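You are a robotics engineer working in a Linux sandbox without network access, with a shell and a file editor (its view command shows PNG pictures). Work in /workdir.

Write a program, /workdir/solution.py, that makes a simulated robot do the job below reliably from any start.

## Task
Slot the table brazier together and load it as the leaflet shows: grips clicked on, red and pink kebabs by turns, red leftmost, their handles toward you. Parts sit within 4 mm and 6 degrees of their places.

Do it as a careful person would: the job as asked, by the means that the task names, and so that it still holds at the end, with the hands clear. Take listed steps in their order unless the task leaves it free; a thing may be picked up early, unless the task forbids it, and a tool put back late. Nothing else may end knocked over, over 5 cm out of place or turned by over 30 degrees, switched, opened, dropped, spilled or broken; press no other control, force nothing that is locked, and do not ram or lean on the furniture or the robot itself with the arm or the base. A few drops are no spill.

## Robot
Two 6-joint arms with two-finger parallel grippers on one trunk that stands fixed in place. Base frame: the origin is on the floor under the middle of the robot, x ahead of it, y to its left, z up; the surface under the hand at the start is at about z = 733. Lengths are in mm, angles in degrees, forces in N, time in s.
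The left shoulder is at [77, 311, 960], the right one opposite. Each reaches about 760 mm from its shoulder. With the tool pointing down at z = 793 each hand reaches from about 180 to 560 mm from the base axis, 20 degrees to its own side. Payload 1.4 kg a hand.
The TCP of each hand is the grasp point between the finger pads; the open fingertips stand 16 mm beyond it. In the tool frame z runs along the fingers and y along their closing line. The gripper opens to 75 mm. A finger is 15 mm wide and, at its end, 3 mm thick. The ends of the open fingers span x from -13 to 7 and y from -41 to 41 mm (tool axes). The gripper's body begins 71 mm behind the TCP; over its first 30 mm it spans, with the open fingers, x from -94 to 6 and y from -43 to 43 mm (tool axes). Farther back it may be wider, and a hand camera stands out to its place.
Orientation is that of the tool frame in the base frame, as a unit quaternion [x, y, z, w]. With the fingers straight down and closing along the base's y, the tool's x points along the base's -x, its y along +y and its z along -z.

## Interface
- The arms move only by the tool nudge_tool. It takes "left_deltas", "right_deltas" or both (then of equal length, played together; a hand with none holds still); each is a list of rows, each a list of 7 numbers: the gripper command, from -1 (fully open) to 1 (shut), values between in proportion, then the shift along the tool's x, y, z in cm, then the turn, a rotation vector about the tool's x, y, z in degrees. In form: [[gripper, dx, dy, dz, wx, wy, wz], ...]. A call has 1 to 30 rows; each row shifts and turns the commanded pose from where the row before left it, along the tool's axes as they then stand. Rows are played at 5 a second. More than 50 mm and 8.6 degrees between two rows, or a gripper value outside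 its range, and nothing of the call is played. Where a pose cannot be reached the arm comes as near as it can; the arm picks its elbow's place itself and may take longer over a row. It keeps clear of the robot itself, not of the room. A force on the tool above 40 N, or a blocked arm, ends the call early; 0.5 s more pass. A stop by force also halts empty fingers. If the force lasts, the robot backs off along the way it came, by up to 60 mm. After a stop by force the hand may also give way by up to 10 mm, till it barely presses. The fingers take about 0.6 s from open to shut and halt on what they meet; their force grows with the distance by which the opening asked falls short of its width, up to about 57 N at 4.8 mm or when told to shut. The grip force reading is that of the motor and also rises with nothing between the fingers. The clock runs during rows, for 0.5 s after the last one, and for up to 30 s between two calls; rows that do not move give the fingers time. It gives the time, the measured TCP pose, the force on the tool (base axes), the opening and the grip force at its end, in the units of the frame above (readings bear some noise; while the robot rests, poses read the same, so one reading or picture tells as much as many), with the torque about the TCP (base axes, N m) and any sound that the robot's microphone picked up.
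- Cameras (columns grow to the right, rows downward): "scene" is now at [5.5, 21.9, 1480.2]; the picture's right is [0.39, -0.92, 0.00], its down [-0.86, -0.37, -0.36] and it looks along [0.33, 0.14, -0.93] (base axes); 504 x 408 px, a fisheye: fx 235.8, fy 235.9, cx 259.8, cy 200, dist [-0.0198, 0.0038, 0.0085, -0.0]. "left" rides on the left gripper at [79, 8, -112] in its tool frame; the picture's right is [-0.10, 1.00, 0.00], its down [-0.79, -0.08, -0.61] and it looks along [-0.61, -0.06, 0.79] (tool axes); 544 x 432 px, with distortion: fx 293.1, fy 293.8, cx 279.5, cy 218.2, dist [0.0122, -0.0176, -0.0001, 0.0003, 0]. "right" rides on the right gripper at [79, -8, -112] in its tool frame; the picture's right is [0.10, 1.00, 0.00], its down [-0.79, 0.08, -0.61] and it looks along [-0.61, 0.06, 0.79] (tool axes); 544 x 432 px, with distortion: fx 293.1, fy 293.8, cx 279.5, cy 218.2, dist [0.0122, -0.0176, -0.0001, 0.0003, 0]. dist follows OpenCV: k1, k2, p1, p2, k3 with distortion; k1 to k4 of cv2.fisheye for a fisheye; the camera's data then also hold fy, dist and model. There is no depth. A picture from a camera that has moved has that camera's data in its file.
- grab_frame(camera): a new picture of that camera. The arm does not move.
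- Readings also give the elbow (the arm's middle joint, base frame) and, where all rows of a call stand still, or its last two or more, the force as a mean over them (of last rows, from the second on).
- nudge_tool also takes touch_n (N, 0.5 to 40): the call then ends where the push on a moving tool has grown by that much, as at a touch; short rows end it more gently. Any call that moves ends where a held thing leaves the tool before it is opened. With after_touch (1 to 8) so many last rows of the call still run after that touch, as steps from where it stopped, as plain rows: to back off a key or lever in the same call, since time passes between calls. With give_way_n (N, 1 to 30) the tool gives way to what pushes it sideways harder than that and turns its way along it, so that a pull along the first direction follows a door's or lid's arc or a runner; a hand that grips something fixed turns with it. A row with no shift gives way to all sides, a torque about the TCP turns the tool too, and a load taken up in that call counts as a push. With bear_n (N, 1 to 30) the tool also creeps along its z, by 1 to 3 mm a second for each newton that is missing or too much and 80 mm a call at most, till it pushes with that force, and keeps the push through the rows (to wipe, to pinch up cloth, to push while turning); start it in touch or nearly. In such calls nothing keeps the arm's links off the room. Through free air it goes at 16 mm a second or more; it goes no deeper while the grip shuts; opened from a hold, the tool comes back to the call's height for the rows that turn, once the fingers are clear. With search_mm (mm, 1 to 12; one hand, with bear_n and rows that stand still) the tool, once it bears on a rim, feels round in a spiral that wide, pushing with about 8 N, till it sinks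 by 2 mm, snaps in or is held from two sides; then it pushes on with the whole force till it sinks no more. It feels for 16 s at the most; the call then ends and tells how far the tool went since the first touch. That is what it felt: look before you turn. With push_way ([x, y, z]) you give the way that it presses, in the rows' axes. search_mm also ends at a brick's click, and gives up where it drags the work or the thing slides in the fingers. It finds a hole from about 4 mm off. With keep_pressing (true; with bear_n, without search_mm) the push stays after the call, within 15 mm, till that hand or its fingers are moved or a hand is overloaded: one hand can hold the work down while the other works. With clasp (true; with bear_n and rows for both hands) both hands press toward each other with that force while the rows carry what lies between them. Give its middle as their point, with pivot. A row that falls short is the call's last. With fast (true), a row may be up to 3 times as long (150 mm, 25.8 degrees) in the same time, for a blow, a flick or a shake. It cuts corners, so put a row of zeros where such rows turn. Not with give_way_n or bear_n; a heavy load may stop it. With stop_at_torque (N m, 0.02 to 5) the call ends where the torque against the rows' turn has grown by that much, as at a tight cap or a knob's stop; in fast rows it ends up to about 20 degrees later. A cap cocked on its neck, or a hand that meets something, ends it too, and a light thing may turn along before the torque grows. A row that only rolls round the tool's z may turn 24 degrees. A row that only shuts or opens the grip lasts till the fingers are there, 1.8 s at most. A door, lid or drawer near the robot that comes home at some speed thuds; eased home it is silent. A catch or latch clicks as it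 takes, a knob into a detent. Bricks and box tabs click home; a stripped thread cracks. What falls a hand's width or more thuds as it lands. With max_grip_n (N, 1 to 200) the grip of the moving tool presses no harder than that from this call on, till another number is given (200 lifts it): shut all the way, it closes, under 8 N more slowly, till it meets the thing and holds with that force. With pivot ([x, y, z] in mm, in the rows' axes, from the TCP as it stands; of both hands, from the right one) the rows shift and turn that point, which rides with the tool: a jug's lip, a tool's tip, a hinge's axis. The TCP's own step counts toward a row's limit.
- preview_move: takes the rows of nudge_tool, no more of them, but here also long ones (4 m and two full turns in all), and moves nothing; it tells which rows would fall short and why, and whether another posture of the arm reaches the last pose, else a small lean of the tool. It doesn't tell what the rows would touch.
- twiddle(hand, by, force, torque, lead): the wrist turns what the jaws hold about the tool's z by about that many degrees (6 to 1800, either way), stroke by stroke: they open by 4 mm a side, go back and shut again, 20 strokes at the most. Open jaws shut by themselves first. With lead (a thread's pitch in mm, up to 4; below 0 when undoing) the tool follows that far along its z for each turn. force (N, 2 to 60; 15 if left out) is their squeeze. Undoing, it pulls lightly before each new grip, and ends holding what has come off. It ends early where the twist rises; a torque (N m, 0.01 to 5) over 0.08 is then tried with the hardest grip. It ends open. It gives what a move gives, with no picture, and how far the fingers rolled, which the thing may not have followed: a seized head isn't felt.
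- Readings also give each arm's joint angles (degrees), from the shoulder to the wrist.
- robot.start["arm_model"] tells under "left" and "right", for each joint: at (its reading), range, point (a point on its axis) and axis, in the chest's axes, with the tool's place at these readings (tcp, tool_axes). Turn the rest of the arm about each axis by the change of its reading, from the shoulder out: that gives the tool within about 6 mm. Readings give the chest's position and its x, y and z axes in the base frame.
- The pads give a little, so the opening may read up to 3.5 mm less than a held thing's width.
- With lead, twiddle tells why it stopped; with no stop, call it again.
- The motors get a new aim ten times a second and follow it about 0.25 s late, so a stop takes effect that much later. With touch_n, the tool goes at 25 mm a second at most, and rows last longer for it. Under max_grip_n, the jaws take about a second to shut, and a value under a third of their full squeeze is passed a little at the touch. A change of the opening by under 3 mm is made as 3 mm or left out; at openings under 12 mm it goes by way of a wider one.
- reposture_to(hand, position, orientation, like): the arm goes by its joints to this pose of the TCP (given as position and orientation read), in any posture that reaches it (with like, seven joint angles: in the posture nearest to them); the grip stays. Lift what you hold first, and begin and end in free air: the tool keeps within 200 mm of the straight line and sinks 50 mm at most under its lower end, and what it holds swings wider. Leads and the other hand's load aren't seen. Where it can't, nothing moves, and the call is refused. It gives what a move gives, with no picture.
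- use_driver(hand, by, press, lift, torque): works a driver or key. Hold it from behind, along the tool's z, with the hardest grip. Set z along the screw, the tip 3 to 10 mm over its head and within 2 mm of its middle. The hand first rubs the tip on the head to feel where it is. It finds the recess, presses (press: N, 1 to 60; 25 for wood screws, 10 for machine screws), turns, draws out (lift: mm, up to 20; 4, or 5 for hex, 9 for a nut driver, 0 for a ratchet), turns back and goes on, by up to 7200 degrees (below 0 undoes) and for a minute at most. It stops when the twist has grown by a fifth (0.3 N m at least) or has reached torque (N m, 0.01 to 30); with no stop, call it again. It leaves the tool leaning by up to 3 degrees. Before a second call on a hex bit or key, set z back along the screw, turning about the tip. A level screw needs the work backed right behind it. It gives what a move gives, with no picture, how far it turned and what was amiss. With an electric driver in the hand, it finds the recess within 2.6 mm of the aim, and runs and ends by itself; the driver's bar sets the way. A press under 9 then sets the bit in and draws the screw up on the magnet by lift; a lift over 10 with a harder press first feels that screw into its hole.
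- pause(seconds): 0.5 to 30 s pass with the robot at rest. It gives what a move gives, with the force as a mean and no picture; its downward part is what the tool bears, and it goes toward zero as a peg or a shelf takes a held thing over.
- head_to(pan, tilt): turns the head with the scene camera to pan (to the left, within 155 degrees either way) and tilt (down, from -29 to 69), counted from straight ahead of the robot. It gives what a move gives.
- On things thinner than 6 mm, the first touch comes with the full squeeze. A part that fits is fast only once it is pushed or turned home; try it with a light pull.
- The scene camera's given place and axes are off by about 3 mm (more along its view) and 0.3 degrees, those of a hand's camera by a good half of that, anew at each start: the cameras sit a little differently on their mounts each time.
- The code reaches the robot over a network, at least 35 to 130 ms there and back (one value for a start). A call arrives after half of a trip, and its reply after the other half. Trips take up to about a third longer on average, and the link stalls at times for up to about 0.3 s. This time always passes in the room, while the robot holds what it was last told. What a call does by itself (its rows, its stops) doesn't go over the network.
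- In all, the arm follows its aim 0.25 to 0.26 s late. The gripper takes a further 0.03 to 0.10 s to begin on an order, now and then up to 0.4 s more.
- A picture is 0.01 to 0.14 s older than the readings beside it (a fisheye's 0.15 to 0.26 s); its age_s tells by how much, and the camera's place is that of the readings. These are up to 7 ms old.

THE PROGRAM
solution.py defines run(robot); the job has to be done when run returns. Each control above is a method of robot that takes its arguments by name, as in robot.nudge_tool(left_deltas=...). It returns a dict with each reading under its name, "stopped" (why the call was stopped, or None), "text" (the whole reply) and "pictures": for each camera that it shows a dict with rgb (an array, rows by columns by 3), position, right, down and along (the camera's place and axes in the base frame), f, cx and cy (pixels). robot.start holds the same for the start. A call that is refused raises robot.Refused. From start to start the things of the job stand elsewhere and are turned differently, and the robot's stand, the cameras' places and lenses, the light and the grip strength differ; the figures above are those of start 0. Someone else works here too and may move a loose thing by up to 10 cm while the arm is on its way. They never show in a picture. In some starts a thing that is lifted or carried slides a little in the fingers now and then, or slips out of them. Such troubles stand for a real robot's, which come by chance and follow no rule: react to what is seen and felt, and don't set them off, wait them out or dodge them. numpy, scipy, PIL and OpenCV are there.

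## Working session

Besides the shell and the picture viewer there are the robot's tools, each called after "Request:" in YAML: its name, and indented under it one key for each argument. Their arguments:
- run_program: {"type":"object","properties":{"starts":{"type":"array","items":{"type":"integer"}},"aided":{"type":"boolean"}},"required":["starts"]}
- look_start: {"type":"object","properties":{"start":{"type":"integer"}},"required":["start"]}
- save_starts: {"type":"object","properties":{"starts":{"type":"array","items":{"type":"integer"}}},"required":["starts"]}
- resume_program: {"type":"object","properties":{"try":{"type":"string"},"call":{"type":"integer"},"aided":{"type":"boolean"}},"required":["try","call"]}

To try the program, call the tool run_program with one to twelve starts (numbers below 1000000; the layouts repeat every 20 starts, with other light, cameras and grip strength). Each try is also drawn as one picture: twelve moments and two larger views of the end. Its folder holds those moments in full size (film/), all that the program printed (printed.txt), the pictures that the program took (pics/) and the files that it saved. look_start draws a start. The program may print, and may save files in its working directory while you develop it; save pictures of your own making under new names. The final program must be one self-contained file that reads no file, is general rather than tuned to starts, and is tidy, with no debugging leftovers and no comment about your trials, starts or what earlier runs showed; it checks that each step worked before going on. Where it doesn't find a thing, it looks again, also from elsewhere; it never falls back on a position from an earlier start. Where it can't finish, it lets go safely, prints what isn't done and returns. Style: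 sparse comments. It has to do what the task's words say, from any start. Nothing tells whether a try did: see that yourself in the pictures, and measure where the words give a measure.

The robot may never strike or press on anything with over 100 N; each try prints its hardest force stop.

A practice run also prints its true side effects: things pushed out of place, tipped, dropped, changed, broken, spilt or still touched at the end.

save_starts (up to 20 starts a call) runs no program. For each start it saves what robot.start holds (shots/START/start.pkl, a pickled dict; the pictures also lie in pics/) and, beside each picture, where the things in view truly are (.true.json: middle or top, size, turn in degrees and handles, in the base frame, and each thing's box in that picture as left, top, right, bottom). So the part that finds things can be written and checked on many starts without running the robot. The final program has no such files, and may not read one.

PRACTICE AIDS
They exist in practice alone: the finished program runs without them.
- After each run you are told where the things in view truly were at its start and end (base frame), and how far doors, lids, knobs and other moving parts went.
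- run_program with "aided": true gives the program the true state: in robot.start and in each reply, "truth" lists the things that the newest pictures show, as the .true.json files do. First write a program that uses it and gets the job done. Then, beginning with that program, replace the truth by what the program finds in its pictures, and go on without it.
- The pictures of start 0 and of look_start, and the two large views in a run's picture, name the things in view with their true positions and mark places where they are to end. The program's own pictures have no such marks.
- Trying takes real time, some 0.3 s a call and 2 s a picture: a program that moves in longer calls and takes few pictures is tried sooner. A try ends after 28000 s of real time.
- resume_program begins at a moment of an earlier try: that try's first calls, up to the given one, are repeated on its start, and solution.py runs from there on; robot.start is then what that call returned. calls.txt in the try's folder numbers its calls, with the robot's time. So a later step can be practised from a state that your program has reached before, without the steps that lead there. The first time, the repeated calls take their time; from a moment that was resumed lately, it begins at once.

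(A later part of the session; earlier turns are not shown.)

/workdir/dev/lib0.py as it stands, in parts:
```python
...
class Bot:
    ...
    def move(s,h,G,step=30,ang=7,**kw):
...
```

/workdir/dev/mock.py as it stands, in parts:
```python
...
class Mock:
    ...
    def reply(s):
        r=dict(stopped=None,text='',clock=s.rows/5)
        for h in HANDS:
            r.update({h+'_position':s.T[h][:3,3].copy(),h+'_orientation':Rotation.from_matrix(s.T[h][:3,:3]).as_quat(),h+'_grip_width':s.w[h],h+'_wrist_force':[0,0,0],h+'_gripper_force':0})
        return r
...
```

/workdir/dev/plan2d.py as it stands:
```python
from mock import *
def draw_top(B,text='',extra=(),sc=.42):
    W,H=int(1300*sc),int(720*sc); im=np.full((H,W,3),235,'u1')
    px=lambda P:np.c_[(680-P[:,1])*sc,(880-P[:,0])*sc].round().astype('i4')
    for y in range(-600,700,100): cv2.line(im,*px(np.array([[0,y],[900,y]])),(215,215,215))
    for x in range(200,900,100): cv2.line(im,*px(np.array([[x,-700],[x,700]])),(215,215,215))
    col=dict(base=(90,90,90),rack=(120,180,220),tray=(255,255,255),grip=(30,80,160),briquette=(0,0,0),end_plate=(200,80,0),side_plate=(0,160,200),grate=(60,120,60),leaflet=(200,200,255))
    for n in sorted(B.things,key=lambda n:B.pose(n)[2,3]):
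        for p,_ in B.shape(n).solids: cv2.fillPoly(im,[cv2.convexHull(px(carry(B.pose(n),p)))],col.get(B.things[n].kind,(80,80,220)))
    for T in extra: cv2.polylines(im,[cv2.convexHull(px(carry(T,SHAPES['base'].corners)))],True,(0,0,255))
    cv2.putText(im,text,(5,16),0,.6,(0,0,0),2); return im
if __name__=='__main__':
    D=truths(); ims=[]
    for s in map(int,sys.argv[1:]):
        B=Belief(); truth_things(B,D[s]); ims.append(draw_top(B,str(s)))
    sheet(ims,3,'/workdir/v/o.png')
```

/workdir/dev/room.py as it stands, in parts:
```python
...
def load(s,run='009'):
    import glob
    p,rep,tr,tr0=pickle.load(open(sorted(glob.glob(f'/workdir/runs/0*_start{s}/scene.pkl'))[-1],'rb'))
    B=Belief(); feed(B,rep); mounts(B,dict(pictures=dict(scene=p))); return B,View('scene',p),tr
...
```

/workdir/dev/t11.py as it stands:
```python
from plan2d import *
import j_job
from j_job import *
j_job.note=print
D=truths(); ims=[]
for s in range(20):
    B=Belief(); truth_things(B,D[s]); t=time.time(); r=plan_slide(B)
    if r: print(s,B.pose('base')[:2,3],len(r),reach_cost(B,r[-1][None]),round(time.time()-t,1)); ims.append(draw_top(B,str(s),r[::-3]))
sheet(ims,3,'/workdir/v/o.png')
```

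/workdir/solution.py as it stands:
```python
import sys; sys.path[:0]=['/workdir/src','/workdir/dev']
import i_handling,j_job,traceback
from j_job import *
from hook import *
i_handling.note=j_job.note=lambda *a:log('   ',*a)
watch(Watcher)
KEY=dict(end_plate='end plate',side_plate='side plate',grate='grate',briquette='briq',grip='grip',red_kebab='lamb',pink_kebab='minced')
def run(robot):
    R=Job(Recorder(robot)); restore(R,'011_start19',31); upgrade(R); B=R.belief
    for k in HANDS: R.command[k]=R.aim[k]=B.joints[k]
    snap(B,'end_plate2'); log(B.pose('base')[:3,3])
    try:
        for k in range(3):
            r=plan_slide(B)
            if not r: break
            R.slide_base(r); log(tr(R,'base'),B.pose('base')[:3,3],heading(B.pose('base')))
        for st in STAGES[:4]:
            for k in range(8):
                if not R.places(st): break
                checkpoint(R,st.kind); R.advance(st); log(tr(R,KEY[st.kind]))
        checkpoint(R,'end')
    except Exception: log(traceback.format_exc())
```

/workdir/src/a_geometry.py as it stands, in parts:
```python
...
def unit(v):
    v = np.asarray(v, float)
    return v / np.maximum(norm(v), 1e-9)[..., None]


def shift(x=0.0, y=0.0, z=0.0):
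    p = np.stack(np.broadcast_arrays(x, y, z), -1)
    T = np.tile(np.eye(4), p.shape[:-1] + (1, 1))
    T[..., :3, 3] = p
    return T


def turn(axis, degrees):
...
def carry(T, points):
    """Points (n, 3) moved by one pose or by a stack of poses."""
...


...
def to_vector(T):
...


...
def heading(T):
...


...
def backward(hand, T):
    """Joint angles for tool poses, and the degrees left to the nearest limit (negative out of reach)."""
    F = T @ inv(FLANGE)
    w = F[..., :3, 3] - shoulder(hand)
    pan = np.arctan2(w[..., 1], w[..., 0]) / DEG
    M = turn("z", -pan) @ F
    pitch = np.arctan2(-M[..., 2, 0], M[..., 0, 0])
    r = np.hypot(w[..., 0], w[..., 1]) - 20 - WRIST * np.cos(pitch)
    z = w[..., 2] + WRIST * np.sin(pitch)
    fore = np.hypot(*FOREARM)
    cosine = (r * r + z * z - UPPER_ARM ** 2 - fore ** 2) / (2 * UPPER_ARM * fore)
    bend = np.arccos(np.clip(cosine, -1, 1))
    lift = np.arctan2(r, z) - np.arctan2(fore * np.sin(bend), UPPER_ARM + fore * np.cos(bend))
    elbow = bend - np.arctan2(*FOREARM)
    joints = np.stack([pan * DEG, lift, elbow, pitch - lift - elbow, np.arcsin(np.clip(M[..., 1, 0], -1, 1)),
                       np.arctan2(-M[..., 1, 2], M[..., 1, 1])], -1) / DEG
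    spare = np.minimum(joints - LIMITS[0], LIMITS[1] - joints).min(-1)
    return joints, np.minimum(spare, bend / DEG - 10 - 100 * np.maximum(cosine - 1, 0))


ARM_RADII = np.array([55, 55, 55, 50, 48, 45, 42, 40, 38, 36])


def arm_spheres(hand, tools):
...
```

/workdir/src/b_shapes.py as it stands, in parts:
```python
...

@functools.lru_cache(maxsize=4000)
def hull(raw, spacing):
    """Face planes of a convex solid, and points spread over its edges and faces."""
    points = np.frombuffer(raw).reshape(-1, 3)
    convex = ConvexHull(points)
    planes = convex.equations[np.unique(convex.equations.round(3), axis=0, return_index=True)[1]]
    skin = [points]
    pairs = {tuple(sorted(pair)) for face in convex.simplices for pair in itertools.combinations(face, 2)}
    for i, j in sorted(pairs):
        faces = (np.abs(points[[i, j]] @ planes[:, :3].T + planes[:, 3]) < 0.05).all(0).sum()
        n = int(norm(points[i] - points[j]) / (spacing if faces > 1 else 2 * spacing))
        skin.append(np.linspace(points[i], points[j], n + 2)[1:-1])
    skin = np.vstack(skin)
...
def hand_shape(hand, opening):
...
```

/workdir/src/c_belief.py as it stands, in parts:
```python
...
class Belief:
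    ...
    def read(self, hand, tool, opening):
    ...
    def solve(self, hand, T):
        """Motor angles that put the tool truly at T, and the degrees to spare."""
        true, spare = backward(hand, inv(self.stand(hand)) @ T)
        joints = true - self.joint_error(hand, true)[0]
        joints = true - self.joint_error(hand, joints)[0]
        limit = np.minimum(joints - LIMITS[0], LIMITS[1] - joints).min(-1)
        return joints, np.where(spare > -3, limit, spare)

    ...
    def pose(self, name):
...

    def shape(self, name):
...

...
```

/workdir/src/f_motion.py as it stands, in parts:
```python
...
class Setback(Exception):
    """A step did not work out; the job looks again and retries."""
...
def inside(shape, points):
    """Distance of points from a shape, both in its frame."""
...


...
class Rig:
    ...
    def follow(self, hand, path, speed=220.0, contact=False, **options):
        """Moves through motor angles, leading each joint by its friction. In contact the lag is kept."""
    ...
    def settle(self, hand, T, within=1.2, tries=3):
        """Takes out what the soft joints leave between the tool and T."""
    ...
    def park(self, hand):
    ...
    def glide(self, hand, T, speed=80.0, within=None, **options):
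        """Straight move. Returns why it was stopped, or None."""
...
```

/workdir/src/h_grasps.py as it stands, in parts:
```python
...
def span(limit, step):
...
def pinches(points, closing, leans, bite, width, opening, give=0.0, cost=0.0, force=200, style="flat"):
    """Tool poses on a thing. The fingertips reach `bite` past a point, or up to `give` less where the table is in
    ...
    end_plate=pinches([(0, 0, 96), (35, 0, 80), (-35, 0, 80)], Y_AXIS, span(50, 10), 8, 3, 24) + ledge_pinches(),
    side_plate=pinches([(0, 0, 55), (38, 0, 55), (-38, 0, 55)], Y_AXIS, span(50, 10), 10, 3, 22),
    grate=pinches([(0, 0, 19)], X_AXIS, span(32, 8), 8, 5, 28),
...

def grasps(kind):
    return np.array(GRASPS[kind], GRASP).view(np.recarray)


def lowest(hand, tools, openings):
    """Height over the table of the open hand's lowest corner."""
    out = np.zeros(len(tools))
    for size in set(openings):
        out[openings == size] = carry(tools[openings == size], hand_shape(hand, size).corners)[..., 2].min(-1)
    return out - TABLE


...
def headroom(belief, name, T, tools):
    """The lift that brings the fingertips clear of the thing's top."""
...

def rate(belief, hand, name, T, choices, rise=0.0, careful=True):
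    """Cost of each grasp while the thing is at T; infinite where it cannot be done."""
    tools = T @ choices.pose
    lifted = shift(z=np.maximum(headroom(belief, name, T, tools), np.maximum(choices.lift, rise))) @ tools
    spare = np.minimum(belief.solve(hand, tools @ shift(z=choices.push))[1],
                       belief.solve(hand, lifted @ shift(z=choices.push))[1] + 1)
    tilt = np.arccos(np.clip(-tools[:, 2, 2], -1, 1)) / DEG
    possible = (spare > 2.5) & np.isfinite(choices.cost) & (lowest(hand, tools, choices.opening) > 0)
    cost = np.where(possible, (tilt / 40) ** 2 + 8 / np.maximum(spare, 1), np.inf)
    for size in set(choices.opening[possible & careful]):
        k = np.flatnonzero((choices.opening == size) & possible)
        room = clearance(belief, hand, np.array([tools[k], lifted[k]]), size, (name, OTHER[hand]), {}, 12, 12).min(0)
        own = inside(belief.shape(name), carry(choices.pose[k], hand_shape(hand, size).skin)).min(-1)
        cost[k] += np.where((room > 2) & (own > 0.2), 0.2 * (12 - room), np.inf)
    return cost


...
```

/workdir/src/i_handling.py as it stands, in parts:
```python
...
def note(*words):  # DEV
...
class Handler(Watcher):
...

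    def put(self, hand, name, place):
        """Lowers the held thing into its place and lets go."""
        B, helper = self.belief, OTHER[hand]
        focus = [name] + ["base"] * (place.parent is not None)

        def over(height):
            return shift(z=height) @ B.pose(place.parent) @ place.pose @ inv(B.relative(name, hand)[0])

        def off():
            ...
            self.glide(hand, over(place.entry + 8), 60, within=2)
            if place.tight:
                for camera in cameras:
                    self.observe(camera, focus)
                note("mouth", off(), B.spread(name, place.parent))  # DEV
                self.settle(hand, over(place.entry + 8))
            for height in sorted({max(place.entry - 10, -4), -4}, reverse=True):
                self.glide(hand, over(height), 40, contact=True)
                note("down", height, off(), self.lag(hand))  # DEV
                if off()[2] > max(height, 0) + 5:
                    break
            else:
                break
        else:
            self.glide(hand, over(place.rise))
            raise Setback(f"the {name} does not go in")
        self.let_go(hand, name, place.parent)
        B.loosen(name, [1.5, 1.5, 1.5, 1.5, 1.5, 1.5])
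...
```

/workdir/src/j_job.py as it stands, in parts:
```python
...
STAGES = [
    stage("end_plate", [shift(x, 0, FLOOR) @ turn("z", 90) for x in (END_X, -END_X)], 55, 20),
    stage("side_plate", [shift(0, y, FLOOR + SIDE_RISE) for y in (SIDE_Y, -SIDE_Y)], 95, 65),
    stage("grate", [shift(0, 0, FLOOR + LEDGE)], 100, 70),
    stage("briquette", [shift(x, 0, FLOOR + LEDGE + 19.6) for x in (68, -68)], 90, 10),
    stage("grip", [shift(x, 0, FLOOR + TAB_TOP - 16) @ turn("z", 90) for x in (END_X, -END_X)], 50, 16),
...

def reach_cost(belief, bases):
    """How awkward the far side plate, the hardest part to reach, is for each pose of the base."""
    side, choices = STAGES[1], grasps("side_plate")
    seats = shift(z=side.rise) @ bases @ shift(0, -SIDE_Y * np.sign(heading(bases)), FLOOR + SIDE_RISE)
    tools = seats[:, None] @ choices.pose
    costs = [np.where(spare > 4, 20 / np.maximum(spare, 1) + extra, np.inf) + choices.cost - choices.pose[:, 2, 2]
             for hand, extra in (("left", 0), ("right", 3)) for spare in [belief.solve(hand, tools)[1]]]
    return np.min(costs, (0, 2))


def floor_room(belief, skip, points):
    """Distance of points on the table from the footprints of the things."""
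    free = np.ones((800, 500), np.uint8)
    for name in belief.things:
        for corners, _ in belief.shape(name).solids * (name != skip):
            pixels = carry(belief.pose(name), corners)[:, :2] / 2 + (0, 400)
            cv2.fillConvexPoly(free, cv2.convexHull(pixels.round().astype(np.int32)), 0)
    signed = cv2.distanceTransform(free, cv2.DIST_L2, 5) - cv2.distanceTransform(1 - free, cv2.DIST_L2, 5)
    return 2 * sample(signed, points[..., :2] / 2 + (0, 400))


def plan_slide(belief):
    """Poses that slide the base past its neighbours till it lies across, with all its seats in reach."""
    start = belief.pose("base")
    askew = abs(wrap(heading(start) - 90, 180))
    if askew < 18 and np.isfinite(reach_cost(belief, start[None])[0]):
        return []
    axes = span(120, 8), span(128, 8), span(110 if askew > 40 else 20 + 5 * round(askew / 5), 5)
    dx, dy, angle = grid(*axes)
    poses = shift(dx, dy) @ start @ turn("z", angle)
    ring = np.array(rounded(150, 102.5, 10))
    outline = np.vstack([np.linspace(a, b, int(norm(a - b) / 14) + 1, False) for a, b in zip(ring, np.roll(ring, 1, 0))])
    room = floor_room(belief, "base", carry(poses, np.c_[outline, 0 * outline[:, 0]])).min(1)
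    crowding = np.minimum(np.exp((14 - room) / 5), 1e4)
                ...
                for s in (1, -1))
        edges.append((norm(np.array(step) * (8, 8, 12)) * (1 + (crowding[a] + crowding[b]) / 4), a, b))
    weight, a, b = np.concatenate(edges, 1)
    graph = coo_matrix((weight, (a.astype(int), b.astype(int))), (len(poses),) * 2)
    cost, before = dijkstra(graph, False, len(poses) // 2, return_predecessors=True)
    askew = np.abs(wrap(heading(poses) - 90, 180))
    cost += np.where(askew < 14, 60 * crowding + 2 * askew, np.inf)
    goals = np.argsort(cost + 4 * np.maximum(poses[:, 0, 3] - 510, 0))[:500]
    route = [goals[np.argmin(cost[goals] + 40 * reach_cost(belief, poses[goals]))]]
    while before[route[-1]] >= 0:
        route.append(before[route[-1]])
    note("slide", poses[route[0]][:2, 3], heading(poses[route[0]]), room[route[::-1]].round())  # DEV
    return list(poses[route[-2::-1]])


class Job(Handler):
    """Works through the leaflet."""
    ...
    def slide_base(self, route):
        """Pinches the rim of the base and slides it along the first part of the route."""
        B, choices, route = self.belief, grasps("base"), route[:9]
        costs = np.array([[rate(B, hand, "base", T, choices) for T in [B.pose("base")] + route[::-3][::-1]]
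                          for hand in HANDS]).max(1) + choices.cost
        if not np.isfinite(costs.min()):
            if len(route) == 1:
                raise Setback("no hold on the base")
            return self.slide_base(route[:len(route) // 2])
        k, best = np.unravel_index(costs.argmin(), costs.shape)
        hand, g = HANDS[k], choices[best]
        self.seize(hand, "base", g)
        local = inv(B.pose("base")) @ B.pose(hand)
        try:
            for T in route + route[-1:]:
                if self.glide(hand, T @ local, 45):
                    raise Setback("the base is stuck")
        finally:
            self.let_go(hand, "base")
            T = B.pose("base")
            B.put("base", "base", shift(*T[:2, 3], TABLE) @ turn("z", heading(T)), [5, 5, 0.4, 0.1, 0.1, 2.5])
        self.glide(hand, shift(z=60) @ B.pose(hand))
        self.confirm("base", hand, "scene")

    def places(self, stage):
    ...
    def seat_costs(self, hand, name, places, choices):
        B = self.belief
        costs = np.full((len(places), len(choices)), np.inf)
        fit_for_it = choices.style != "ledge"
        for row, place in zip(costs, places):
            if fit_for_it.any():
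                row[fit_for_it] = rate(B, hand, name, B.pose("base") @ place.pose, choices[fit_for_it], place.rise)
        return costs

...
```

```bash
cd /workdir; cat runs/019_start19/dev.log; tail -5 runs/019_start19/printed.txt
```

```text
[526.3  58.5 732.8]
    slide [518.3  58.5] -83.22126504636971 [27. 32. 33.]
  [34] R r1:14/78/0.8 T:9/99/0.4 r2:10/69/0.2 B*:14/100/0.8
    at grasp [0.2 0.1 0.9]
    closed 2.7 [ 0.  -0.3 -0.1  0.   0.  -0.1]
  [45] R T:11/90/0.4 r1:13/73/0.4 B*:13/98/2.2
[([531.0, 59.0, 747.0], -87.0, 0)] [531.9  59.8 733.1] -86.69869828144267
CHECKPOINT 45 end_plate t=21
    choose ('left', 'end_plate1') flat [  2.7   0.  103.5 177.3   0.  -31.3] 1.5
  [49] L G:64/55/0.5 E2:37/53/0.7 S2:43/96/1.5 E1*:35/89/1.2
    at grasp [-0.3  0.5  0.4]
    closed 2.7 [ 0.2  0.5  0.2  0.1 -0.   0.3]
  [55] L G:68/56/0.9 E2:36/55/1.3 S2:43/94/0.5 E1*:38/98/1.2
    in hand 2.7 [-0.1 -0.1  1.5 -0.2  0.2  0.1]
[([551.0, 380.0, 854.0], -90.0, 0), ([688.0, 409.0, 744.0], -76.0, 99)]
CHECKPOINT 55 end_plate t=37
    put end_plate1 left ('end_plate', 0) [0.5 inf inf inf]
  [57] L E2:31/66/0.4 E1*:38/96/0.7 B*:15/91/1.2
  [60] R G:43/84/0.6 Q2:20/99/0.9 E1*:41/88/1.3 B*:11/94/1.1
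  [61] L E2:27/64/1.7 S2:30/91/1.4 E1*:38/95/0.8 B*:16/93/0.4
    mouth [-1.  -0.3 29.2 -0.   0.4  0.2] [0.5 0.3 0.3 0.1 0.2 0.2]
    down 10 [ 0.8 -0.4  9.  -0.   0.2  0.2] [-1.1  0.3 -0.9]
    down -4 [-0.1 -0.1 -1.7  0.1  0.3  0.2] [-0.4  0.2  2.3]
  [67] R G:41/87/0.5 Q2:20/98/0.4 E1*:41/90/0.4
    placed [-0.3 -0.2 -1.2 -0.   0.2  0. ]
[([524.0, 180.0, 804.0], -177.0, 0), ([688.0, 409.0, 744.0], -76.0, 99)]
CHECKPOINT 67 end_plate t=64
    choose ('left', 'end_plate2') ledge [  0.   22.   38.8 115.    0.    0. ] 12.0
  [71] L E2*:46/75/1.5
    at grasp [ 2.  -0.2  3.2]
    closed 9.0 [ 0.2  3.  -3.8 -0.5 -0.4  0.1]
  [76] L E2*:45/96/2.2
    in hand 4.7 [ 0.3  0.9  2.6 -1.2 -0.7 -0. ]
[([524.0, 180.0, 804.0], -177.0, 0), ([698.0, 412.0, 803.0], -75.0, 124)]
CHECKPOINT 76 end_plate t=79
  [79] L Q1:18/94/1.7 Q2:10/99/0.8 E2*:45/92/1.4
  [82] R E1:24/95/1.0 B:17/100/0.7 G:8/76/0.5 E2*:42/83/2.0
  [84] R E1:25/73/2.1 B:17/97/1.9 G:8/49/0.2 E2*:43/80/2.3
    taking [-0.6  1.1  0. ]
    closed 2.7 [-0.4  0.1 -1.1  0.2 -0.1 -0.2]
  [93] R E1:27/95/3.7 G:19/94/0.6 B:13/97/0.4 E2*:38/95/1.6
[([524.0, 180.0, 804.0], -177.0, 0), ([368.0, 4.0, 987.0], 41.0, 47)]
CHECKPOINT 93 end_plate t=117
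    put end_plate2 right ('end_plate', 1) [inf 1.2]
  [95] R T:8/67/0.7 E2*:38/95/0.5 B*:10/100/2.0
  [98] L Q1:17/93/1.2 g1:9/88/0.8 g2:8/91/0.4 E2*:40/91/1.8 B*:5/93/0.5
  [99] R T:9/73/0.6 E2*:38/88/0.4 B*:10/96/1.3
    mouth [ 0.9  0.1 26.1 -0.1 -0.6  0. ] [0.4 0.3 0.4 0.2 0.2 0.1]
    down 10 [-0.4 -1.7 10.3 -0.1 -0.1 -0.2] [-0.5 -1.4  0.3]
    down -4 [ 0.  -1.5 -2.1 -0.2 -0.1 -0.1] [-0.1 -1.2  1.9]
  [106] L Q1:17/93/0.4 p3:13/70/0.8 T:8/89/0.8 E2*:40/89/0.6
    placed [ 0.3 -0.9 -1.3 -0.1 -0.  -0. ]
[([524.0, 180.0, 804.0], -177.0, 0), ([539.0, -63.0, 804.0], 3.0, 0)]
CHECKPOINT 106 side_plate t=143
    choose ('left', 'side_plate1') flat [  2.1   0.   60.6 177.3   0.  -31.3] 1.1
  [111] L G:129/53/1.8 S2:55/88/1.1 S1*:57/83/0.7
    at grasp [-0.5  1.1 -0.3]
    closed 2.7 [ 0.7 -0.  -0.9  0.1  0.2  0.2]
  [117] L G:130/59/1.7 S2:62/84/2.3 S1*:40/91/0.8
    in hand 2.7 [ 1.2 -0.  -0.8 -0.1 -0.3  0. ]
[([439.0, 381.0, 820.0], -90.0, 1), ([495.0, 380.0, 776.0], -90.0, 0)]
CHECKPOINT 117 side_plate t=162
    put side_plate1 left ('side_plate', 0) [0.6 inf inf inf]
  [120] L E2:26/88/1.0 Q1:21/96/1.4 r1:12/89/0.1 S1*:42/83/0.6 B*:11/97/1.4
  [123] R G:65/78/0.7 Q2:20/100/0.9 E1:12/80/0.4 S1*:48/79/1.4 B*:6/90/0.2
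  [124] L E2:26/91/1.4 Q1:21/94/0.2 g1:8/89/0.2 S1*:40/81/1.1 B*:12/97/0.8
    mouth [ 0.7 -0.  71.  -0.1 -0.3  0.1] [0.5 0.3 0.4 0.2 0.2 0.1]
    down 55 [-0.2  0.5 54.2  0.1  0.1 -0. ] [-0.5 -0.1 -0.9]
    down -4 [-0.9  1.2 -2.  -0.1  0.2  0. ] [-1.3 -0.7  2. ]
  [130] R G:66/82/1.1 Q2:20/100/0.8 E1:12/96/0.7 S1*:39/80/1.4
    placed [-1.   0.5 -0.5  1.  -0.4  0.3]
[([467.0, 55.0, 809.0], 93.0, 0), ([495.0, 380.0, 776.0], -90.0, 0)]
CHECKPOINT 130 side_plate t=200
Traceback (most recent call last):
  File "solution.py", line 20, in run
    checkpoint(R,st.kind); R.advance(st); log(tr(R,KEY[st.kind]))
                           ~~~~~~~~~^^^^
  File "/workdir/src/j_job.py", line 162, in advance
    return self.pick(*self.choose(stage.kind, places))
                      ~~~~~~~~~~~^^^^^^^^^^^^^^^^^^^^
  File "/workdir/src/j_job.py", line 153, in choose
    raise Setback(f"no way to take the {kind} to its place")
f_motion.Setback: no way to take the side_plate to its place
```

```bash
cd /workdir/dev; cat > t12.py <<'E'
from mock import *
from j_job import *
R=Job(Mock(19)); R.__dict__.update(pickle.load(open('/workdir/runs/019_start19/ck130.pk','rb'))); B=R.belief
G=grasps('side_plate'); h='left'
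for p in R.places(STAGES[1]):
    T=B.pose('base')@p.pose; tools=T@G.pose
    a=B.solve(h,tools); b=B.solve(h,shift(z=95)@tools)
    for k in np.argsort(-np.minimum(a[1],b[1]))[:6]: print(k,a[1][k].round(1),b[1][k].round(1),a[0][k],b[0][k],G.pose[k][:3,3],tools[k][:3,2],rate(B,h,'side_plate2',T,G[k:k+1],95,False),rate(B,h,'side_plate2',T,G[k:k+1],95), rate(B,h,'side_plate2',B.pose('side_plate2'),G[k:k+1]))
print(reach_cost(B,B.pose('base')[None]))
E
python3 t12.py
```

```text
32 15.9 15.8 [  -5.1   70.   -39.3   48.7  -47.9 -102.1] [  -5.1   63.9  -49.1   64.6  -47.9 -102.2] [42.6  0.  58.9] [ 0.  -0.8 -0.6] [2.1] [inf] [inf]
31 15.6 12.5 [  -6.8   69.   -43.6   55.3  -37.9 -102.4] [  -6.8   67.4  -62.2   75.5  -37.9 -102.4] [41.9  0.  59.6] [ 0.  -0.6 -0.8] [1.6] [inf] [inf]
10 9.7 9.7 [  -9.2   70.4  -39.8   44.1  -47.2 -108.3] [  -9.2   64.3  -49.6   60.1  -47.2 -108.3] [ 4.6  0.  58.9] [ 0.  -0.8 -0.6] [2.4] [inf] [inf]
54 3.9 4.0 [ -13.2   71.9  -42.7   41.1  -46.1 -114.1] [ -13.2   66.3  -53.2   57.3  -46.1 -114. ] [-33.4   0.   58.9] [ 0.  -0.8 -0.6] [3.6] [inf] [inf]
9 10.4 -3.8 [ -10.9   70.5  -46.5   53.4  -37.2 -107.6] [ -10.9   71.6  -70.4   76.3  -37.3 -107.6] [ 3.9  0.  59.6] [ 0.  -0.6 -0.8] [inf] [inf] [inf]
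53 5.5 -14.1 [ -14.8   73.6  -52.5   53.3  -36.5 -112.5] [ -14.8   74.9  -76.6   76.1  -36.5 -112.4] [-34.1   0.   59.6] [ 0.  -0.6 -0.8] [inf] [inf] [inf]
65 15.9 15.8 [  -5.1   70.   -39.3   48.7  -47.9 -102.1] [  -5.1   63.9  -49.1   64.6  -47.9 -102.2] [-42.6   0.   58.9] [ 0.  -0.8 -0.6] [2.1] [inf] [inf]
64 15.6 12.5 [  -6.8   69.   -43.6   55.3  -37.9 -102.4] [  -6.8   67.4  -62.2   75.5  -37.9 -102.4] [-41.9   0.   59.6] [ 0.  -0.6 -0.8] [1.6] [inf] [inf]
21 9.7 9.7 [  -9.2   70.4  -39.8   44.1  -47.2 -108.3] [  -9.2   64.3  -49.6   60.1  -47.2 -108.3] [-4.6  0.  58.9] [ 0.  -0.8 -0.6] [2.4] [inf] [inf]
43 3.9 4.0 [ -13.2   71.9  -42.7   41.1  -46.1 -114.1] [ -13.2   66.3  -53.2   57.3  -46.1 -114. ] [33.4  0.  58.9] [ 0.  -0.8 -0.6] [3.6] [inf] [inf]
20 10.4 -3.8 [ -10.9   70.5  -46.5   53.4  -37.2 -107.6] [ -10.9   71.6  -70.4   76.3  -37.3 -107.6] [-3.9  0.  59.6] [ 0.  -0.6 -0.8] [inf] [inf] [inf]
42 5.5 -14.1 [ -14.8   73.6  -52.5   53.3  -36.5 -112.5] [ -14.8   74.9  -76.6   76.1  -36.5 -112.4] [34.1  0.  59.6] [ 0.  -0.6 -0.8] [inf] [inf] [inf]
[2.4]
```

```bash
cd /workdir/dev; cat > t10.py <<'E'
from mock import *
from j_job import *
R=Job(Mock(19)); B=R.belief; B.put('x','side_plate',shift(0,0,0),[1]*6)
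G=np.array(pinches([(x,0,z) for x in (0,38,76) for z in (55,60)],Y_AXIS,span(60,5),10,3,22),GRASP).view(np.recarray)
lean=np.round(np.arctan2(G.pose[:,0,2],-G.pose[:,2,2])/DEG); px=(G.pose@shift(z=6))[:,:3,3].round()
for k in HANDS: R.park(k)
for hd in (90,100):
  print('heading',hd)
  for x in range(560,499,-10):
    row=[]
    for y in range(160,-61,-40):
        T=shift(x,y,TABLE)@turn('z',hd); B.put('base','base',T,[1]*6)
        for k,S in enumerate(STAGES[0].spots): B.put(f'e{k}','end_plate',T@S,[1]*6)
        c=rate(B,'left','x',T@shift(0,-65,39),G,82); k=c.argmin()
        row.append('%4.1f(%3d,%2d,%3d,%2d)'%(c[k],px[k,0],px[k,2],lean[k],G.pose[k,1,1]) if np.isfinite(c[k]) else ' '*19)
    print(x,' '.join(row))
E
python3 t10.py
```

```text
heading 90
560                                                                                                                        
550                                                                                                                        
540                                                                                                                        
530                                                                                                                        
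520                      3.4(  0,55,-60,-1)  3.0(  0,55,-60,-1)  3.0(  0,55,-60,-1)  3.0( 76,60,-60,-1)  3.0( 76,60,-60,-1)
510  4.0(  0,55,-60,-1)  2.8(  0,55,-55,-1)  2.6(  0,55,-55,-1)  2.5( 76,60,-55,-1)  2.3( 76,60,-55,-1)  2.3( 76,60,-55,-1)
500  2.3(  0,55,-45,-1)  1.9(  0,55,-45,-1)  1.8(  0,55,-45,-1)  1.8( 38,55,-45,-1)  1.8( 76,55,-45,-1)  2.0( 76,60,-50,-1)
heading 100
560                      3.1(  0,55,-60,-1)  2.4( 76,60,-55,-1)  2.2( 76,60,-55,-1)  2.2( 76,60,-55,-1)  2.3( 76,60,-55,-1)
550  3.0(  0,55,-60,-1)  2.5( 76,60,-55,-1)  2.0( 76,60,-50,-1)  1.9( 76,60,-50,-1)  1.9( 76,60,-50,-1)  2.2( 76,60,-55,-1)
540  2.4(  0,60,-50,-1)  1.9( 38,55,-45,-1)  1.7( 76,55,-45,-1)  1.6( 76,55,-45,-1)  1.7( 76,55,-45,-1)  1.9( 76,60,-50,-1)
530  1.8(  0,55,-45,-1)  1.6( 38,55,-40,-1)  1.5( 76,60,-40,-1)  1.4( 76,60,-40,-1)  1.5( 76,60,-40,-1)  1.6( 76,55,-45,-1)
520  1.5(  0,55,-40,-1)  1.4( 38,60,-20, 1)  1.3( 76,55,-35,-1)  1.2( 76,55,-35,-1)  1.3( 76,55,-35,-1)  1.4( 76,60,-40,-1)
510  1.0( 38,55,-15, 1)  0.9( 38,55,-15, 1)  1.1( 76,55,-30,-1)  1.1( 76,55,-30,-1)  1.1( 76,55,-35,-1)  1.3( 76,55,-35,-1)
500  0.8( 38,55,-15, 1)  0.8( 38,60,-15, 1)  1.0( 76,55,-25,-1)  1.0( 76,55,-30,-1)  1.0( 76,55,-30,-1)  1.1( 76,55,-35,-1)
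```

```bash
cd /workdir; cat > dev/ed.py <<'E'
import glob
def sub(f,a,b,n=1):
    f=glob.glob(f'/workdir/src/{f}_*.py')[0] if len(f)==1 else f
    s=open(f).read(); assert a in s,(f,a); open(f,'w').write(s.replace(a,b,n))
def between(f,a,b,new):
    "replaces from the start of a up to (not including) b"
    f=glob.glob(f'/workdir/src/{f}_*.py')[0] if len(f)==1 else f
    s=open(f).read(); i=s.index(a); j=s.index(b,i) if b else len(s); open(f,'w').write(s[:i]+new+s[j:])
E
cd dev; python3 - <<'E'
from ed import *
between('a','    spare = np.minimum(joints - LIMITS[0]','\n\nARM_RADII','    return joints, UPPER_ARM + fore - np.hypot(r, z)\n')
sub('a','and the degrees left to the nearest limit (negative out of reach).','and how much farther the arm could stretch.')
sub('c','true, spare = backward','true, stretch = backward')
sub('c','return joints, np.where(spare > -3, limit, spare)','return joints, np.minimum(limit, stretch / 2)')
between('h','def grasps(kind):','def lowest','''@functools.lru_cache
def sound_grasps(kind):
    choices = np.array(GRASPS[kind], GRASP).view(np.recarray)
    return choices[[inside(SHAPES[kind], carry(g.pose, hand_shape("left", g.opening).skin)).min() > 1.5 for g in choices]]


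def grasps(kind):
    """The grasps in which the open hand keeps clear of the thing itself."""
    return sound_grasps(kind).copy()


''')
between('h','        own = inside(belief.shape(name)','    return cost','        cost[k] += np.where(room > 2, 0.2 * (12 - room), np.inf)\n')
sub('h','Y_AXIS, span(50, 10), 10, 3, 22)','Y_AXIS, span(54, 9), 10, 3, 22)')
between('j','def reach_cost','def floor_room','''def reach_cost(belief, bases):
    """How awkward the far side plate, the hardest part to reach, is for each pose of the base."""
    choices = grasps("side_plate")
    seats = bases @ shift(0, -SIDE_Y * np.sign(heading(bases)), FLOOR + SIDE_RISE)
    tools = seats[:, None] @ choices.pose
    return np.min([awkwardness(belief, hand, tools, shift(z=STAGES[1].rise) @ tools) + choices.cost + extra
                   for hand, extra in (("left", 0), ("right", 1))], (0, 2))


''')
between('h','def rate(','    for size in set(choices.opening[possible','''def awkwardness(belief, hand, tools, lifted):
    """Cost of working with the tool in these poses; infinite out of reach."""
    spare = np.minimum(belief.solve(hand, tools)[1], belief.solve(hand, lifted)[1])
    tilt = np.arccos(np.clip(-tools[..., 2, 2], -1, 1)) / DEG
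    return np.where(spare > 2.5, (tilt / 40) ** 2 + 8 / np.maximum(spare, 1), np.inf)


def rate(belief, hand, name, T, choices, rise=0.0):
    """Cost of each grasp while the thing is at T; infinite where it cannot be done."""
    tools = T @ choices.pose
    lifted = shift(z=np.maximum(headroom(belief, name, T, tools), np.maximum(choices.lift, rise))) @ tools
    cost = awkwardness(belief, hand, tools @ shift(z=choices.push), lifted @ shift(z=choices.push))
    possible = np.isfinite(cost + choices.cost) & (lowest(hand, tools, choices.opening) > 0)
    cost[~possible] = np.inf
''')
sub('h','possible & careful','possible')
sub('j','np.isfinite(reach_cost(belief, start[None])[0])','reach_cost(belief, start[None])[0] < 2.2')
sub('j','cost[goals] + 40 * reach_cost(belief, poses[goals])','cost[goals] + 40 * reach_cost(belief, poses[goals]) ** 2')
sub('j','FLOOR + SIDE_RISE) for y in (SIDE_Y, -SIDE_Y)], 95, 65)','FLOOR + SIDE_RISE) for y in (SIDE_Y, -SIDE_Y)], 88, 65)')
sub('j','''            for T in route + route[-1:]:
                if self.glide(hand, T @ local, 45):
                    raise Setback("the base is stuck")
''','''            for T in route:
                if self.glide(hand, T @ local, 45):
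                    raise Setback("the base is stuck")
            self.settle(hand, T @ local, 1.5, 5)
            note("slid", to_vector(inv(T) @ B.pose("base")), self.trim[hand])  # DEV
''')
sub('j','''        if not np.isfinite(costs.min()):
            if len(route) == 1:''','''        move = to_vector(inv(B.pose("base")) @ route[-1])
        push = unit(np.r_[move[:2], 130 * move[5] * DEG])
        costs += np.abs(130 * push[2] - choices.pose[:, 0, 3] * push[1] + choices.pose[:, 1, 3] * push[0]) / 50
        if not np.isfinite(costs.min()):
            if len(route) == 1:''')
sub('j','''            for T in route:
                if self.glide''','''            for T in route:
                if self.glide''')
sub('j','''[rate(B, hand, "base", T, choices) for T in [B.pose("base")] + route[::-3][::-1]]''','''[rate(B, hand, "base", T, choices) for T in [B.pose("base")] + route]''')
E
python3 t11.py;  (python3 t9.py 0 1 2 3 4 5 6 7 8 9 > ../v/a.txt &  python3 t9.py 10 11 12 13 14 15 16 17 18 19 > ../v/b.txt; wait); cat ../v/a.txt ../v/b.txt
```

```text
slide [485. 110.] -88.0 [26. 34. 35. 35. 28.]
0 [517. 102.] 4 [1.1] 0.6
slide [505. -42.] 100.0 [29. 29. 24. 21. 19. 17. 16. 15.]
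1 [561. -34.] 7 [2.5] 0.5
slide [479. 162.] 97.00000000000001 [28. 38. 43. 39. 39. 37. 31. 22. 19. 20. 21. 26. 30. 35. 37. 35. 33. 31.]
7 [487. 194.] 17 [0.7] 0.7
slide [487.   0.] -78.0 [41. 40. 38. 36. 32.]
8 [519.   0.] 4 [1.8] 0.5
slide [532.  78.] 102.00000000000001 [26. 27. 23. 21. 25. 27. 23. 21. 22. 26. 32. 35. 31. 26. 15.]
9 [524.  94.] 14 [2.] 0.5
slide [528. 118.] -80.00000000000001 [26. 15.]
11 [528. 110.] 1 [1.6] 0.4
slide [484.  61.] 102.99999999999999 [45. 53. 58. 56. 47. 48. 42. 38. 25. 17. 22. 23. 22. 17. 15. 14. 16. 19. 22. 21. 21. 22. 23. 22. 20. 22. 24. 22.]
15 [516.  77.] 27 [1.4] 0.6
slide [515.  66.] -84.0 [31. 30. 25.]
16 [531.  50.] 2 [1.8] 0.4
slide [554.  26.] -81.0 [21. 22. 11.]
18 [562.  18.] 2 [3.6] 0.4
slide [511.  66.] -83.0 [27. 28. 25.]
19 [527.  58.] 2 [1.8] 0.4
0 [486.5 110.2] L|  !!Setback('no way to take the end_plate to its place') calls 14 pics 2 1s
1 [505.1 -42.5] R| L0  !!Setback('no way to take the end_plate to its place') calls 37 pics 7 2s
2 [454.  22.] | L0  !!Setback('no way to take the end_plate to its place') calls 14 pics 5 1s
3 [513.  92.] | L0  !!Setback('no way to take the end_plate to its place') calls 16 pics 5 1s
4 [465. 123.] | L0  !!Setback('no way to take the end_plate to its place') calls 21 pics 5 1s
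5 [483.  -2.] | L0  !!Setback('no way to take the end_plate to its place') calls 21 pics 5 1s
6 [488.  82.] | L0  !!Setback('no way to take the end_plate to its place') calls 21 pics 5 1s
7 [501.3 163.8] LL| L0 L1 | L0 L1 | L0 | L0 L1 | R1 R !!Setback('no way to pass the grip2 over') calls 173 pics 46 15s
8 [487.1   1.2] R| L0  !!Setback('no way to take the end_plate to its place') calls 32 pics 7 1s
9 [532.7  78.5] RL| L0  !!Setback('no way to take the end_plate to its place') calls 60 pics 9 3s
10 [439. 113.] | L0 L1 | L0 L1 | L0 | L0 L1 | L0 R1 | R0 L1  !!Setback('no way to take the red_kebab to its place') calls 189 pics 55 16s
11 [526.7 118.6] L| L0  !!Setback('no way to take the end_plate to its place') calls 26 pics 7 1s
12 [473.  -1.] | L0  !!Setback('no way to take the end_plate to its place') calls 21 pics 5 1s
13 [493.  84.] | L0  !!Setback('no way to take the end_plate to its place') calls 21 pics 5 1s
14 [507. 110.] | L0  !!Setback('no way to take the end_plate to its place') calls 14 pics 5 1s
15 [595.4  94.7] LLL !!Setback('no hold on the base') calls 38 pics 6 4s
16 [514.7  66.2] L|  !!Setback('no way to take the end_plate to its place') calls 15 pics 2 1s
17 [491.  90.] |  !!Setback('no way to take the end_plate to its place') calls 2 pics 0 0s
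18 [555.   25.9] L|  !!Setback('no way to take the end_plate to its place') calls 16 pics 2 1s
19 [511.5  65. ] L| L0  !!Setback('no way to take the end_plate to its place') calls 32 pics 7 1s
```

```bash
cd /workdir/dev; sed -i 's/skin)).min() > 1.5 for g/skin)).min() > 0.2 for g/' ../src/h_grasps.py; (python3 t9.py 0 1 2 3 4 5 6 7 8 9 > ../v/a.txt &  python3 t9.py 10 11 12 13 14 15 16 17 18 19 > ../v/b.txt; wait); cat ../v/a.txt ../v/b.txt
```

```text
0 [486.5 110.2] L| LR1 LRL0 | L0 L1 | L0 | L0 L1 | R1 R0 | R0 R1 L2 | R0 R1 R2  calls 287 pics 89 24s
1 [504.9 -43.1] R| L0 LR1 | L0 L1 | L0 | L0 R1 | R1 R0 | R0 R1 R2 | R0 R1 R2  calls 261 pics 81 21s
2 [454.  22.] | L0 LR1 | L0 L1 | L0 | L0 R1 | R1 RL0 | R0 R1 R2 | R0 R1 R2  calls 262 pics 83 18s
3 [513.  92.] | L0 LR1 | L0 L1 | L0 | L0 L1 | R1 L0 | R0 R1 R2 | R0 R1 R2  calls 255 pics 79 15s
4 [465. 123.] | L0 LR1 | L0 L1 | L0 | L0 L1 | R1 R0 | R0 L1  !!Setback('no way to take the red_kebab to its place') calls 187 pics 59 16s
5 [483.  -2.] | L0 LR1 | L0 L1 | L0 | R1 L0 | R1 RL0 | R0 R1 R2 | R0 R1 R2  calls 264 pics 83 16s
6 [488.  82.] | L0 LR1 | L0 L1 | L0 | L0 L1 | R1 RL0 | R0 R1 R2 | R0 R1 R2  calls 264 pics 83 19s
7 [479.4 160.7] LL| L0 L1 | L0 L1 | L0 | L0 L1 | R1 R !!Setback('no way to pass the grip2 over') calls 173 pics 46 15s
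8 [487.1   1.2] R| L0 LR1 | L0 L1 | L0 | L0 L1 | R0 LR1 | R0 R1 R2 | R0 R1 R2  calls 284 pics 85 19s
9 [532.   79.7] LL| L0 LR1 | L0 L1 | L0 | L0 L1 | RL0 R !!Setback('no way to pass the grip2 over') calls 184 pics 54 15s
10 [439. 113.] | L0 L1 | L0 L1 | L0 | L0 L1 | L0 R1 | R0 L1  !!Setback('no way to take the red_kebab to its place') calls 189 pics 55 18s
11 [526.7 118.6] L| L0 LR1 | L0 L1 | L0 | L0 LRL1 | L0 R1 | R0 R1 R2 | R0 R1 R2  calls 287 pics 89 21s
12 [473.  -1.] | L0 LR1 | L0 L1 | L0 | R1 L0 | R1 RL0 | R0 R1 R2 | R0 R1 R2  calls 263 pics 83 20s
13 [493.  84.] | L0 LR1 | L0 L1 | L0 | L0 L1 | L0 R1 | R0 R1 R2 | R0 R1 R2  calls 256 pics 79 23s
14 [507. 110.] | L0 LR1 | L0 L1 | L0 | L0 L1 | R1 R !!Setback('no way to pass the grip2 over') calls 152 pics 46 15s
15 [492.2  60. ] LLL| L0 LR1 | L0 L1 | L0 | L0 L1 | R1 L0 | R0 R1 R2 | R0 R1 R2  calls 317 pics 85 17s
16 [514.7  66.2] L| LR1 LRL0 | L0 L1 | L0 | L0 L1 | L0 R1 | R0 R1 R2 | R0 R1 R2  calls 306 pics 89 16s
17 [491.  90.] | LR1 LRL0 | L0 L1 | L0 | L0 LRL1 | L1 L0 | R0 L1 R2 | R0 R1 R2  calls 293 pics 95 22s
18 [555.   25.9] L| LR1  !!Setback('no way to take the end_plate to its place') calls 43 pics 11 3s
19 [511.5  65. ] L| L0 LR1 | L0 L1 | L0 | L0 L1 | R1 R0 | R0 R1 R2 | R0 R1 R2  calls 290 pics 81 19s
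```

```bash
cd /workdir/dev; python3 - <<'E'
from ed import *
sub('i','''                note("down", height, off(), self.lag(hand))  # DEV
''','''                note("down", height, off(), self.lag(hand), self.reply["text"][-150:] if "grip" in name else "")  # DEV
                if height < 0 and B.things[name].kind == "grip":
                    self.press(hand, lambda: note("press", off(), self.lag(hand), self.reply[hand + "_wrist_force"], self.reply["text"][-150:]))
''')
sub('i','''    def put(self''','''    def press(self, hand, tell):
        """Pushes straight down, harder and harder, till something clicks."""
        try:
            for force in (6, 12, 18, 24, 29):
                self.belief.pressing[hand] = force
                self.follow(hand, [self.aim[hand]], contact=True)
                tell()
                if "click" in self.reply["text"]:
                    return True
            return False
        finally:
            self.belief.pressing[hand] = 0.0
            self.follow(hand, [self.aim[hand]], contact=True)

    def put(self''')
E
cd ..; sed -i 's/for st in STAGES\[:4\]:/for st in STAGES:/' solution.py
```

```text
(no output)
```

Request:
resume_program:
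  try: "011_start19"
  call: 31
  aided: true

```text
start 19: the program ran to its end; ended at 355 s after 161 calls; force stops 0; side effects: mangal coal is still touched; picture: runs/020_start19/film.png
truly, at the start (base frame, mm): brazier base middle [527.0, 58.0, 747.0], turned -93.0 degrees; brazier end plate middle [550.0, 380.0, 801.0], turned -90.0 degrees; notched side plate middle [440.0, 380.0, 776.0], turned -90.0 degrees; brazier end plate middle [688.0, 409.0, 744.0], turned -76.0 degrees; notched side plate middle [495.0, 380.0, 776.0], turned -90.0 degrees; coal grate middle [319.0, 430.0, 749.0], turned -88.0 degrees; charcoal briquette middle [360.0, -56.0, 749.0], turned 69.0 degrees; charcoal briquette middle [299.0, 97.0, 749.0], turned 174.0 degrees; lamb cube kebab middle [504.0, -218.0, 751.0], turned -84.0 degrees; minced kebab middle [514.0, -312.0, 751.0], turned -84.0 degrees; lamb cube kebab middle [509.0, -265.0, 751.0], turned -84.0 degrees; minced kebab middle [528.0, -452.0, 751.0], turned -84.0 degrees; lamb cube kebab middle [523.0, -405.0, 751.0], turned -84.0 degrees; minced kebab middle [519.0, -358.0, 751.0], turned -84.0 degrees; wooden carrying grip middle [308.0, -206.0, 739.0], turned 64.0 degrees; wooden carrying grip middle [273.0, -313.0, 746.0], turned -94.0 degrees
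truly, at the end (base frame, mm): brazier base middle [511.0, 59.0, 747.0], turned -84.0 degrees; brazier end plate middle [499.0, 180.0, 803.0], turned -174.0 degrees; notched side plate middle [447.0, 52.0, 808.0], turned 96.0 degrees; brazier end plate middle [524.0, -63.0, 803.0], turned 6.0 degrees; notched side plate middle [576.0, 65.0, 808.0], turned 96.0 degrees; coal grate middle [511.0, 60.0, 791.0], turned -84.0 degrees; charcoal briquette middle [360.0, -56.0, 749.0], turned 69.0 degrees; charcoal briquette middle [301.0, 98.0, 789.0], turned 174.0 degrees; lamb cube kebab middle [504.0, -218.0, 751.0], turned -84.0 degrees; minced kebab middle [514.0, -312.0, 751.0], turned -84.0 degrees; lamb cube kebab middle [509.0, -265.0, 751.0], turned -84.0 degrees; minced kebab middle [528.0, -452.0, 751.0], turned -84.0 degrees; lamb cube kebab middle [523.0, -405.0, 751.0], turned -84.0 degrees; minced kebab middle [519.0, -358.0, 751.0], turned -84.0 degrees; wooden carrying grip middle [308.0, -206.0, 739.0], turned 64.0 degrees; wooden carrying grip middle [273.0, -313.0, 746.0], turned -94.0 degrees
```

```bash
cd /workdir; head -8 runs/020_start19/dev.log; echo ...; awk '/CHECKPOINT.*side_plate/{f=1} f' runs/020_start19/dev.log | cut -c1-260; tail -5 runs/020_start19/printed.txt
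```

```text
[526.3  58.5 732.8]
    slide [510.3  66.5] -83.22126504636971 [27. 27. 25.]
  [34] L Q2:24/80/0.8 B*:16/99/1.8
    at grasp [-0.6 -0.1 -0.2]
    closed 2.7 [ 0.4 -0.1 -0.5  0.1  0.3  0. ]
    slid [ 2.4  0.   0.4 -0.2 -0.8  0.4] [ 0.3  0.4  0.1  4.3  1.2 -3.6]
  [49] L Q2:22/83/0.4 B*:20/91/1.1
[([511.0, 59.0, 747.0], -84.0, 0)] [511.2  59.4 733.1] -83.95343673668526
...
CHECKPOINT 110 side_plate t=146
    choose ('left', 'side_plate1') flat [  0.9   0.   60.9 179.4   0.  -14.1] 0.9
  [115] L G:140/64/1.2 S2:52/88/2.4 S1*:61/85/0.7
    at grasp [-1.1 -0.1 -0.3]
    closed 2.7 [-0.4  0.1 -0.5  0.3  0.2  0.1]
  [121] L G:139/63/0.6 S2:58/91/2.0 S1*:38/88/0.4
    in hand 2.7 [-0.  -0.  -0.8 -0.   0.1  0.2]
[([439.0, 381.0, 821.0], -90.0, 1), ([495.0, 380.0, 776.0], -90.0, 0)]
CHECKPOINT 121 side_plate t=167
    put side_plate1 left ('side_plate', 0) [0.6 inf inf inf]
  [124] L E2:23/97/0.5 Q1:20/96/1.2 Q2:13/99/0.8 S1*:39/80/0.2 B*:12/100/1.4
  [128] R G:64/81/1.2 Q2:19/100/2.1 E1:13/82/0.4 S1*:47/82/1.6 B*:6/96/0.2
  [129] L E2:22/91/1.5 Q1:21/93/0.8 Q2:15/95/0.9 S1*:38/84/0.9 B*:10/100/0.5
    mouth [ 0.6  0.4 71.9  0.1  0.1 -0.1] [0.5 0.3 0.3 0.2 0.1 0.1]
    down 55 [ 0.4  0.6 54.   0.   0.  -0.1] [-0.7  0.4 -1. ] 
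    down -4 [ 0.5 -0.1 -1.7 -0.1  0.1  0. ] [-0.1  0.7  2.3] 
  [135] R G:64/83/1.0 Q2:19/100/0.5 E1:15/96/0.5 S1*:38/80/1.1
    placed [ 0.1 -0.6 -1.   1.1 -0.4  0.5]
[([447.0, 52.0, 808.0], 96.0, 0), ([495.0, 380.0, 776.0], -90.0, 0)]
CHECKPOINT 135 side_plate t=209
    choose ('left', 'side_plate2') flat [   2.7    0.    60.3   -0.  -153.    -0. ] 4.1
  [139] L G:140/62/1.3 S2*:46/79/1.8
    at grasp [-0.  -0.6  1.3]
    closed 2.7 [-0.4 -0.5  1.1  0.1 -0.3 -0.2]
  [144] L G:139/65/3.2 S2*:37/91/0.9
    in hand 2.7 [-0.9  0.1  0.8 -0.3 -0.2 -0. ]
[([447.0, 52.0, 808.0], 96.0, 0), ([497.0, 379.0, 819.0], -90.0, 0)]
CHECKPOINT 144 side_plate t=225
    put side_plate2 left ('side_plate', 1) [3.3 inf]
  [147] L G:29/49/0.9 S1:61/67/2.5 Q1:15/80/1.0 S2*:37/82/1.1 B*:9/84/0.4
  [150] R S1:49/86/1.9 E2:20/82/1.6 r1:12/92/1.2 S2*:36/72/1.5 B*:20/100/0.6
  [151] L S1:64/66/2.0 G:25/34/0.8 Q1:13/84/1.2 S2*:37/84/0.6 B*:9/79/0.4
    mouth [ 2.5  0.6 70.6  0.5 -0.7 -0. ] [2.  1.4 0.6 0.4 0.4 0.6]
    down 55 [ 1.  -0.2 57.5 -0.  -0.  -0.1] [-0.2  1.   2.4] 
    down -4 [ 1.1  2.7 -1.   0.7 -0.1  0.4] [-2.1  0.9  2.8] 
  [158] R S1:49/85/1.6 E2:16/83/1.5 B:14/100/0.4 S2*:41/53/1.6
  [159] L S1:69/70/2.8 G:11/64/0.5 B:9/80/1.3 S2*:33/100/2.2
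    placed [-0.1 -2.  -1.5 -1.  -0.3 -0. ]
[([447.0, 52.0, 808.0], 96.0, 0), ([576.0, 65.0, 808.0], 96.0, 0)]
CHECKPOINT 159 grate t=274
    choose ('left', 'grate') flat [   0.    -3.3   26.3 -114.   114.    24.2] 1.4
  [163] L E1:19/77/1.0 S2:12/60/0.4 G*:249/72/1.4
    at grasp [-0.   0.3 -0.3]
    closed 5.9 [-0.4 -0.3 -0.6 -0.  -0.1  0.3]
  [168] L E1:19/69/1.2 S2:12/66/0.5 G*:246/77/2.1
    in hand 5.9 [-0.4  0.   0.7  0.2 -1.1  0.1]
[([319.0, 431.0, 788.0], -87.0, 0)]
CHECKPOINT 168 grate t=288
    put grate left ('grate', 0) [inf 0.7]
  [170] L S1:20/96/1.6 E2:9/82/1.1 E1:10/81/1.1 G*:246/76/1.0 B*:0/0/0.0
  [173] R S1:34/73/1.0 r1:18/78/0.4 E2:21/84/0.5 G*:117/61/0.9 B*:12/90/0.4
  [174] L S1:44/82/1.1 E2:14/47/0.2 S2:14/46/1.2 G*:245/74/1.5 B*:0/0/0.0
    mouth [-1.   0.1 77.5 -0.8  0.3  0.4] [0.4 0.3 0.3 0.2 0.1 0.1]
    down 60 [ 0.5 -0.7 60.9 -0.1  0.1  0.1] [-1.  -0.3  0.9] 
    down -4 [-1.4 -0.5 -2.5 -0.1  0.1  0.2] [-0.5  1.3  1.6] 
  [181] R S1:35/88/0.4 r1:18/75/0.6 E2:20/79/0.4 G*:74/75/2.3
    placed [-2.8  1.9 -0.  -0.1  0.3  0.3]
[([511.0, 60.0, 791.0], -84.0, 0)]
CHECKPOINT 181 briquette t=316
    choose ('left', 'briquette2') edge [  2.1   0.   11.8 179.3   0.  -15.7] 2.8
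  [185] L Q1:20/96/0.2 r1:12/71/0.2 Q2*:29/99/0.4
    at grasp [ 0.6  0.2 -0.9]
    closed 35.5 [ 0.6 -0.6 -1.5  0.2  0.3  0.1]
  [192] L Q1:25/94/0.9 B:12/97/0.4 r1:13/71/0.4 Q2*:30/94/0.7
    in hand 35.5 [ 0.1  0.  -1.7 -0.3  0.4 -0. ]
[([360.0, -56.0, 749.0], 69.0, 0), ([301.0, 98.0, 789.0], 174.0, 1)]
CHECKPOINT 192 briquette t=330
Traceback (most recent call last):
  File "solution.py", line 20, in run
    checkpoint(R,st.kind); R.advance(st); log(tr(R,KEY[st.kind]))
                           ~~~~~~~~~^^^^
  File "/workdir/src/j_job.py", line 172, in advance
    return self.hand_over(hand, name, grasps(stage.kind), self.onward_costs(name, places)[1][OTHER[hand]])
           ~~~~~~~~~~~~~~^^^^^^^^^^^^^^^^^^^^^^^^^^^^^^^^^^^^^^^^^^^^^^^^^^^^^^^^^^^^^^^^^^^^^^^^^^^^^^^^^
  File "/workdir/src/i_handling.py", line 119, in hand_over
    T, g = self.meeting(giver, name, choices, costs)
           ~~~~~~~~~~~~^^^^^^^^^^^^^^^^^^^^^^^^^^^^^
  File "/workdir/src/i_handling.py", line 115, in meeting
    raise Setback(f"no way to pass the {name} over")
f_motion.Setback: no way to pass the briquette2 over
```

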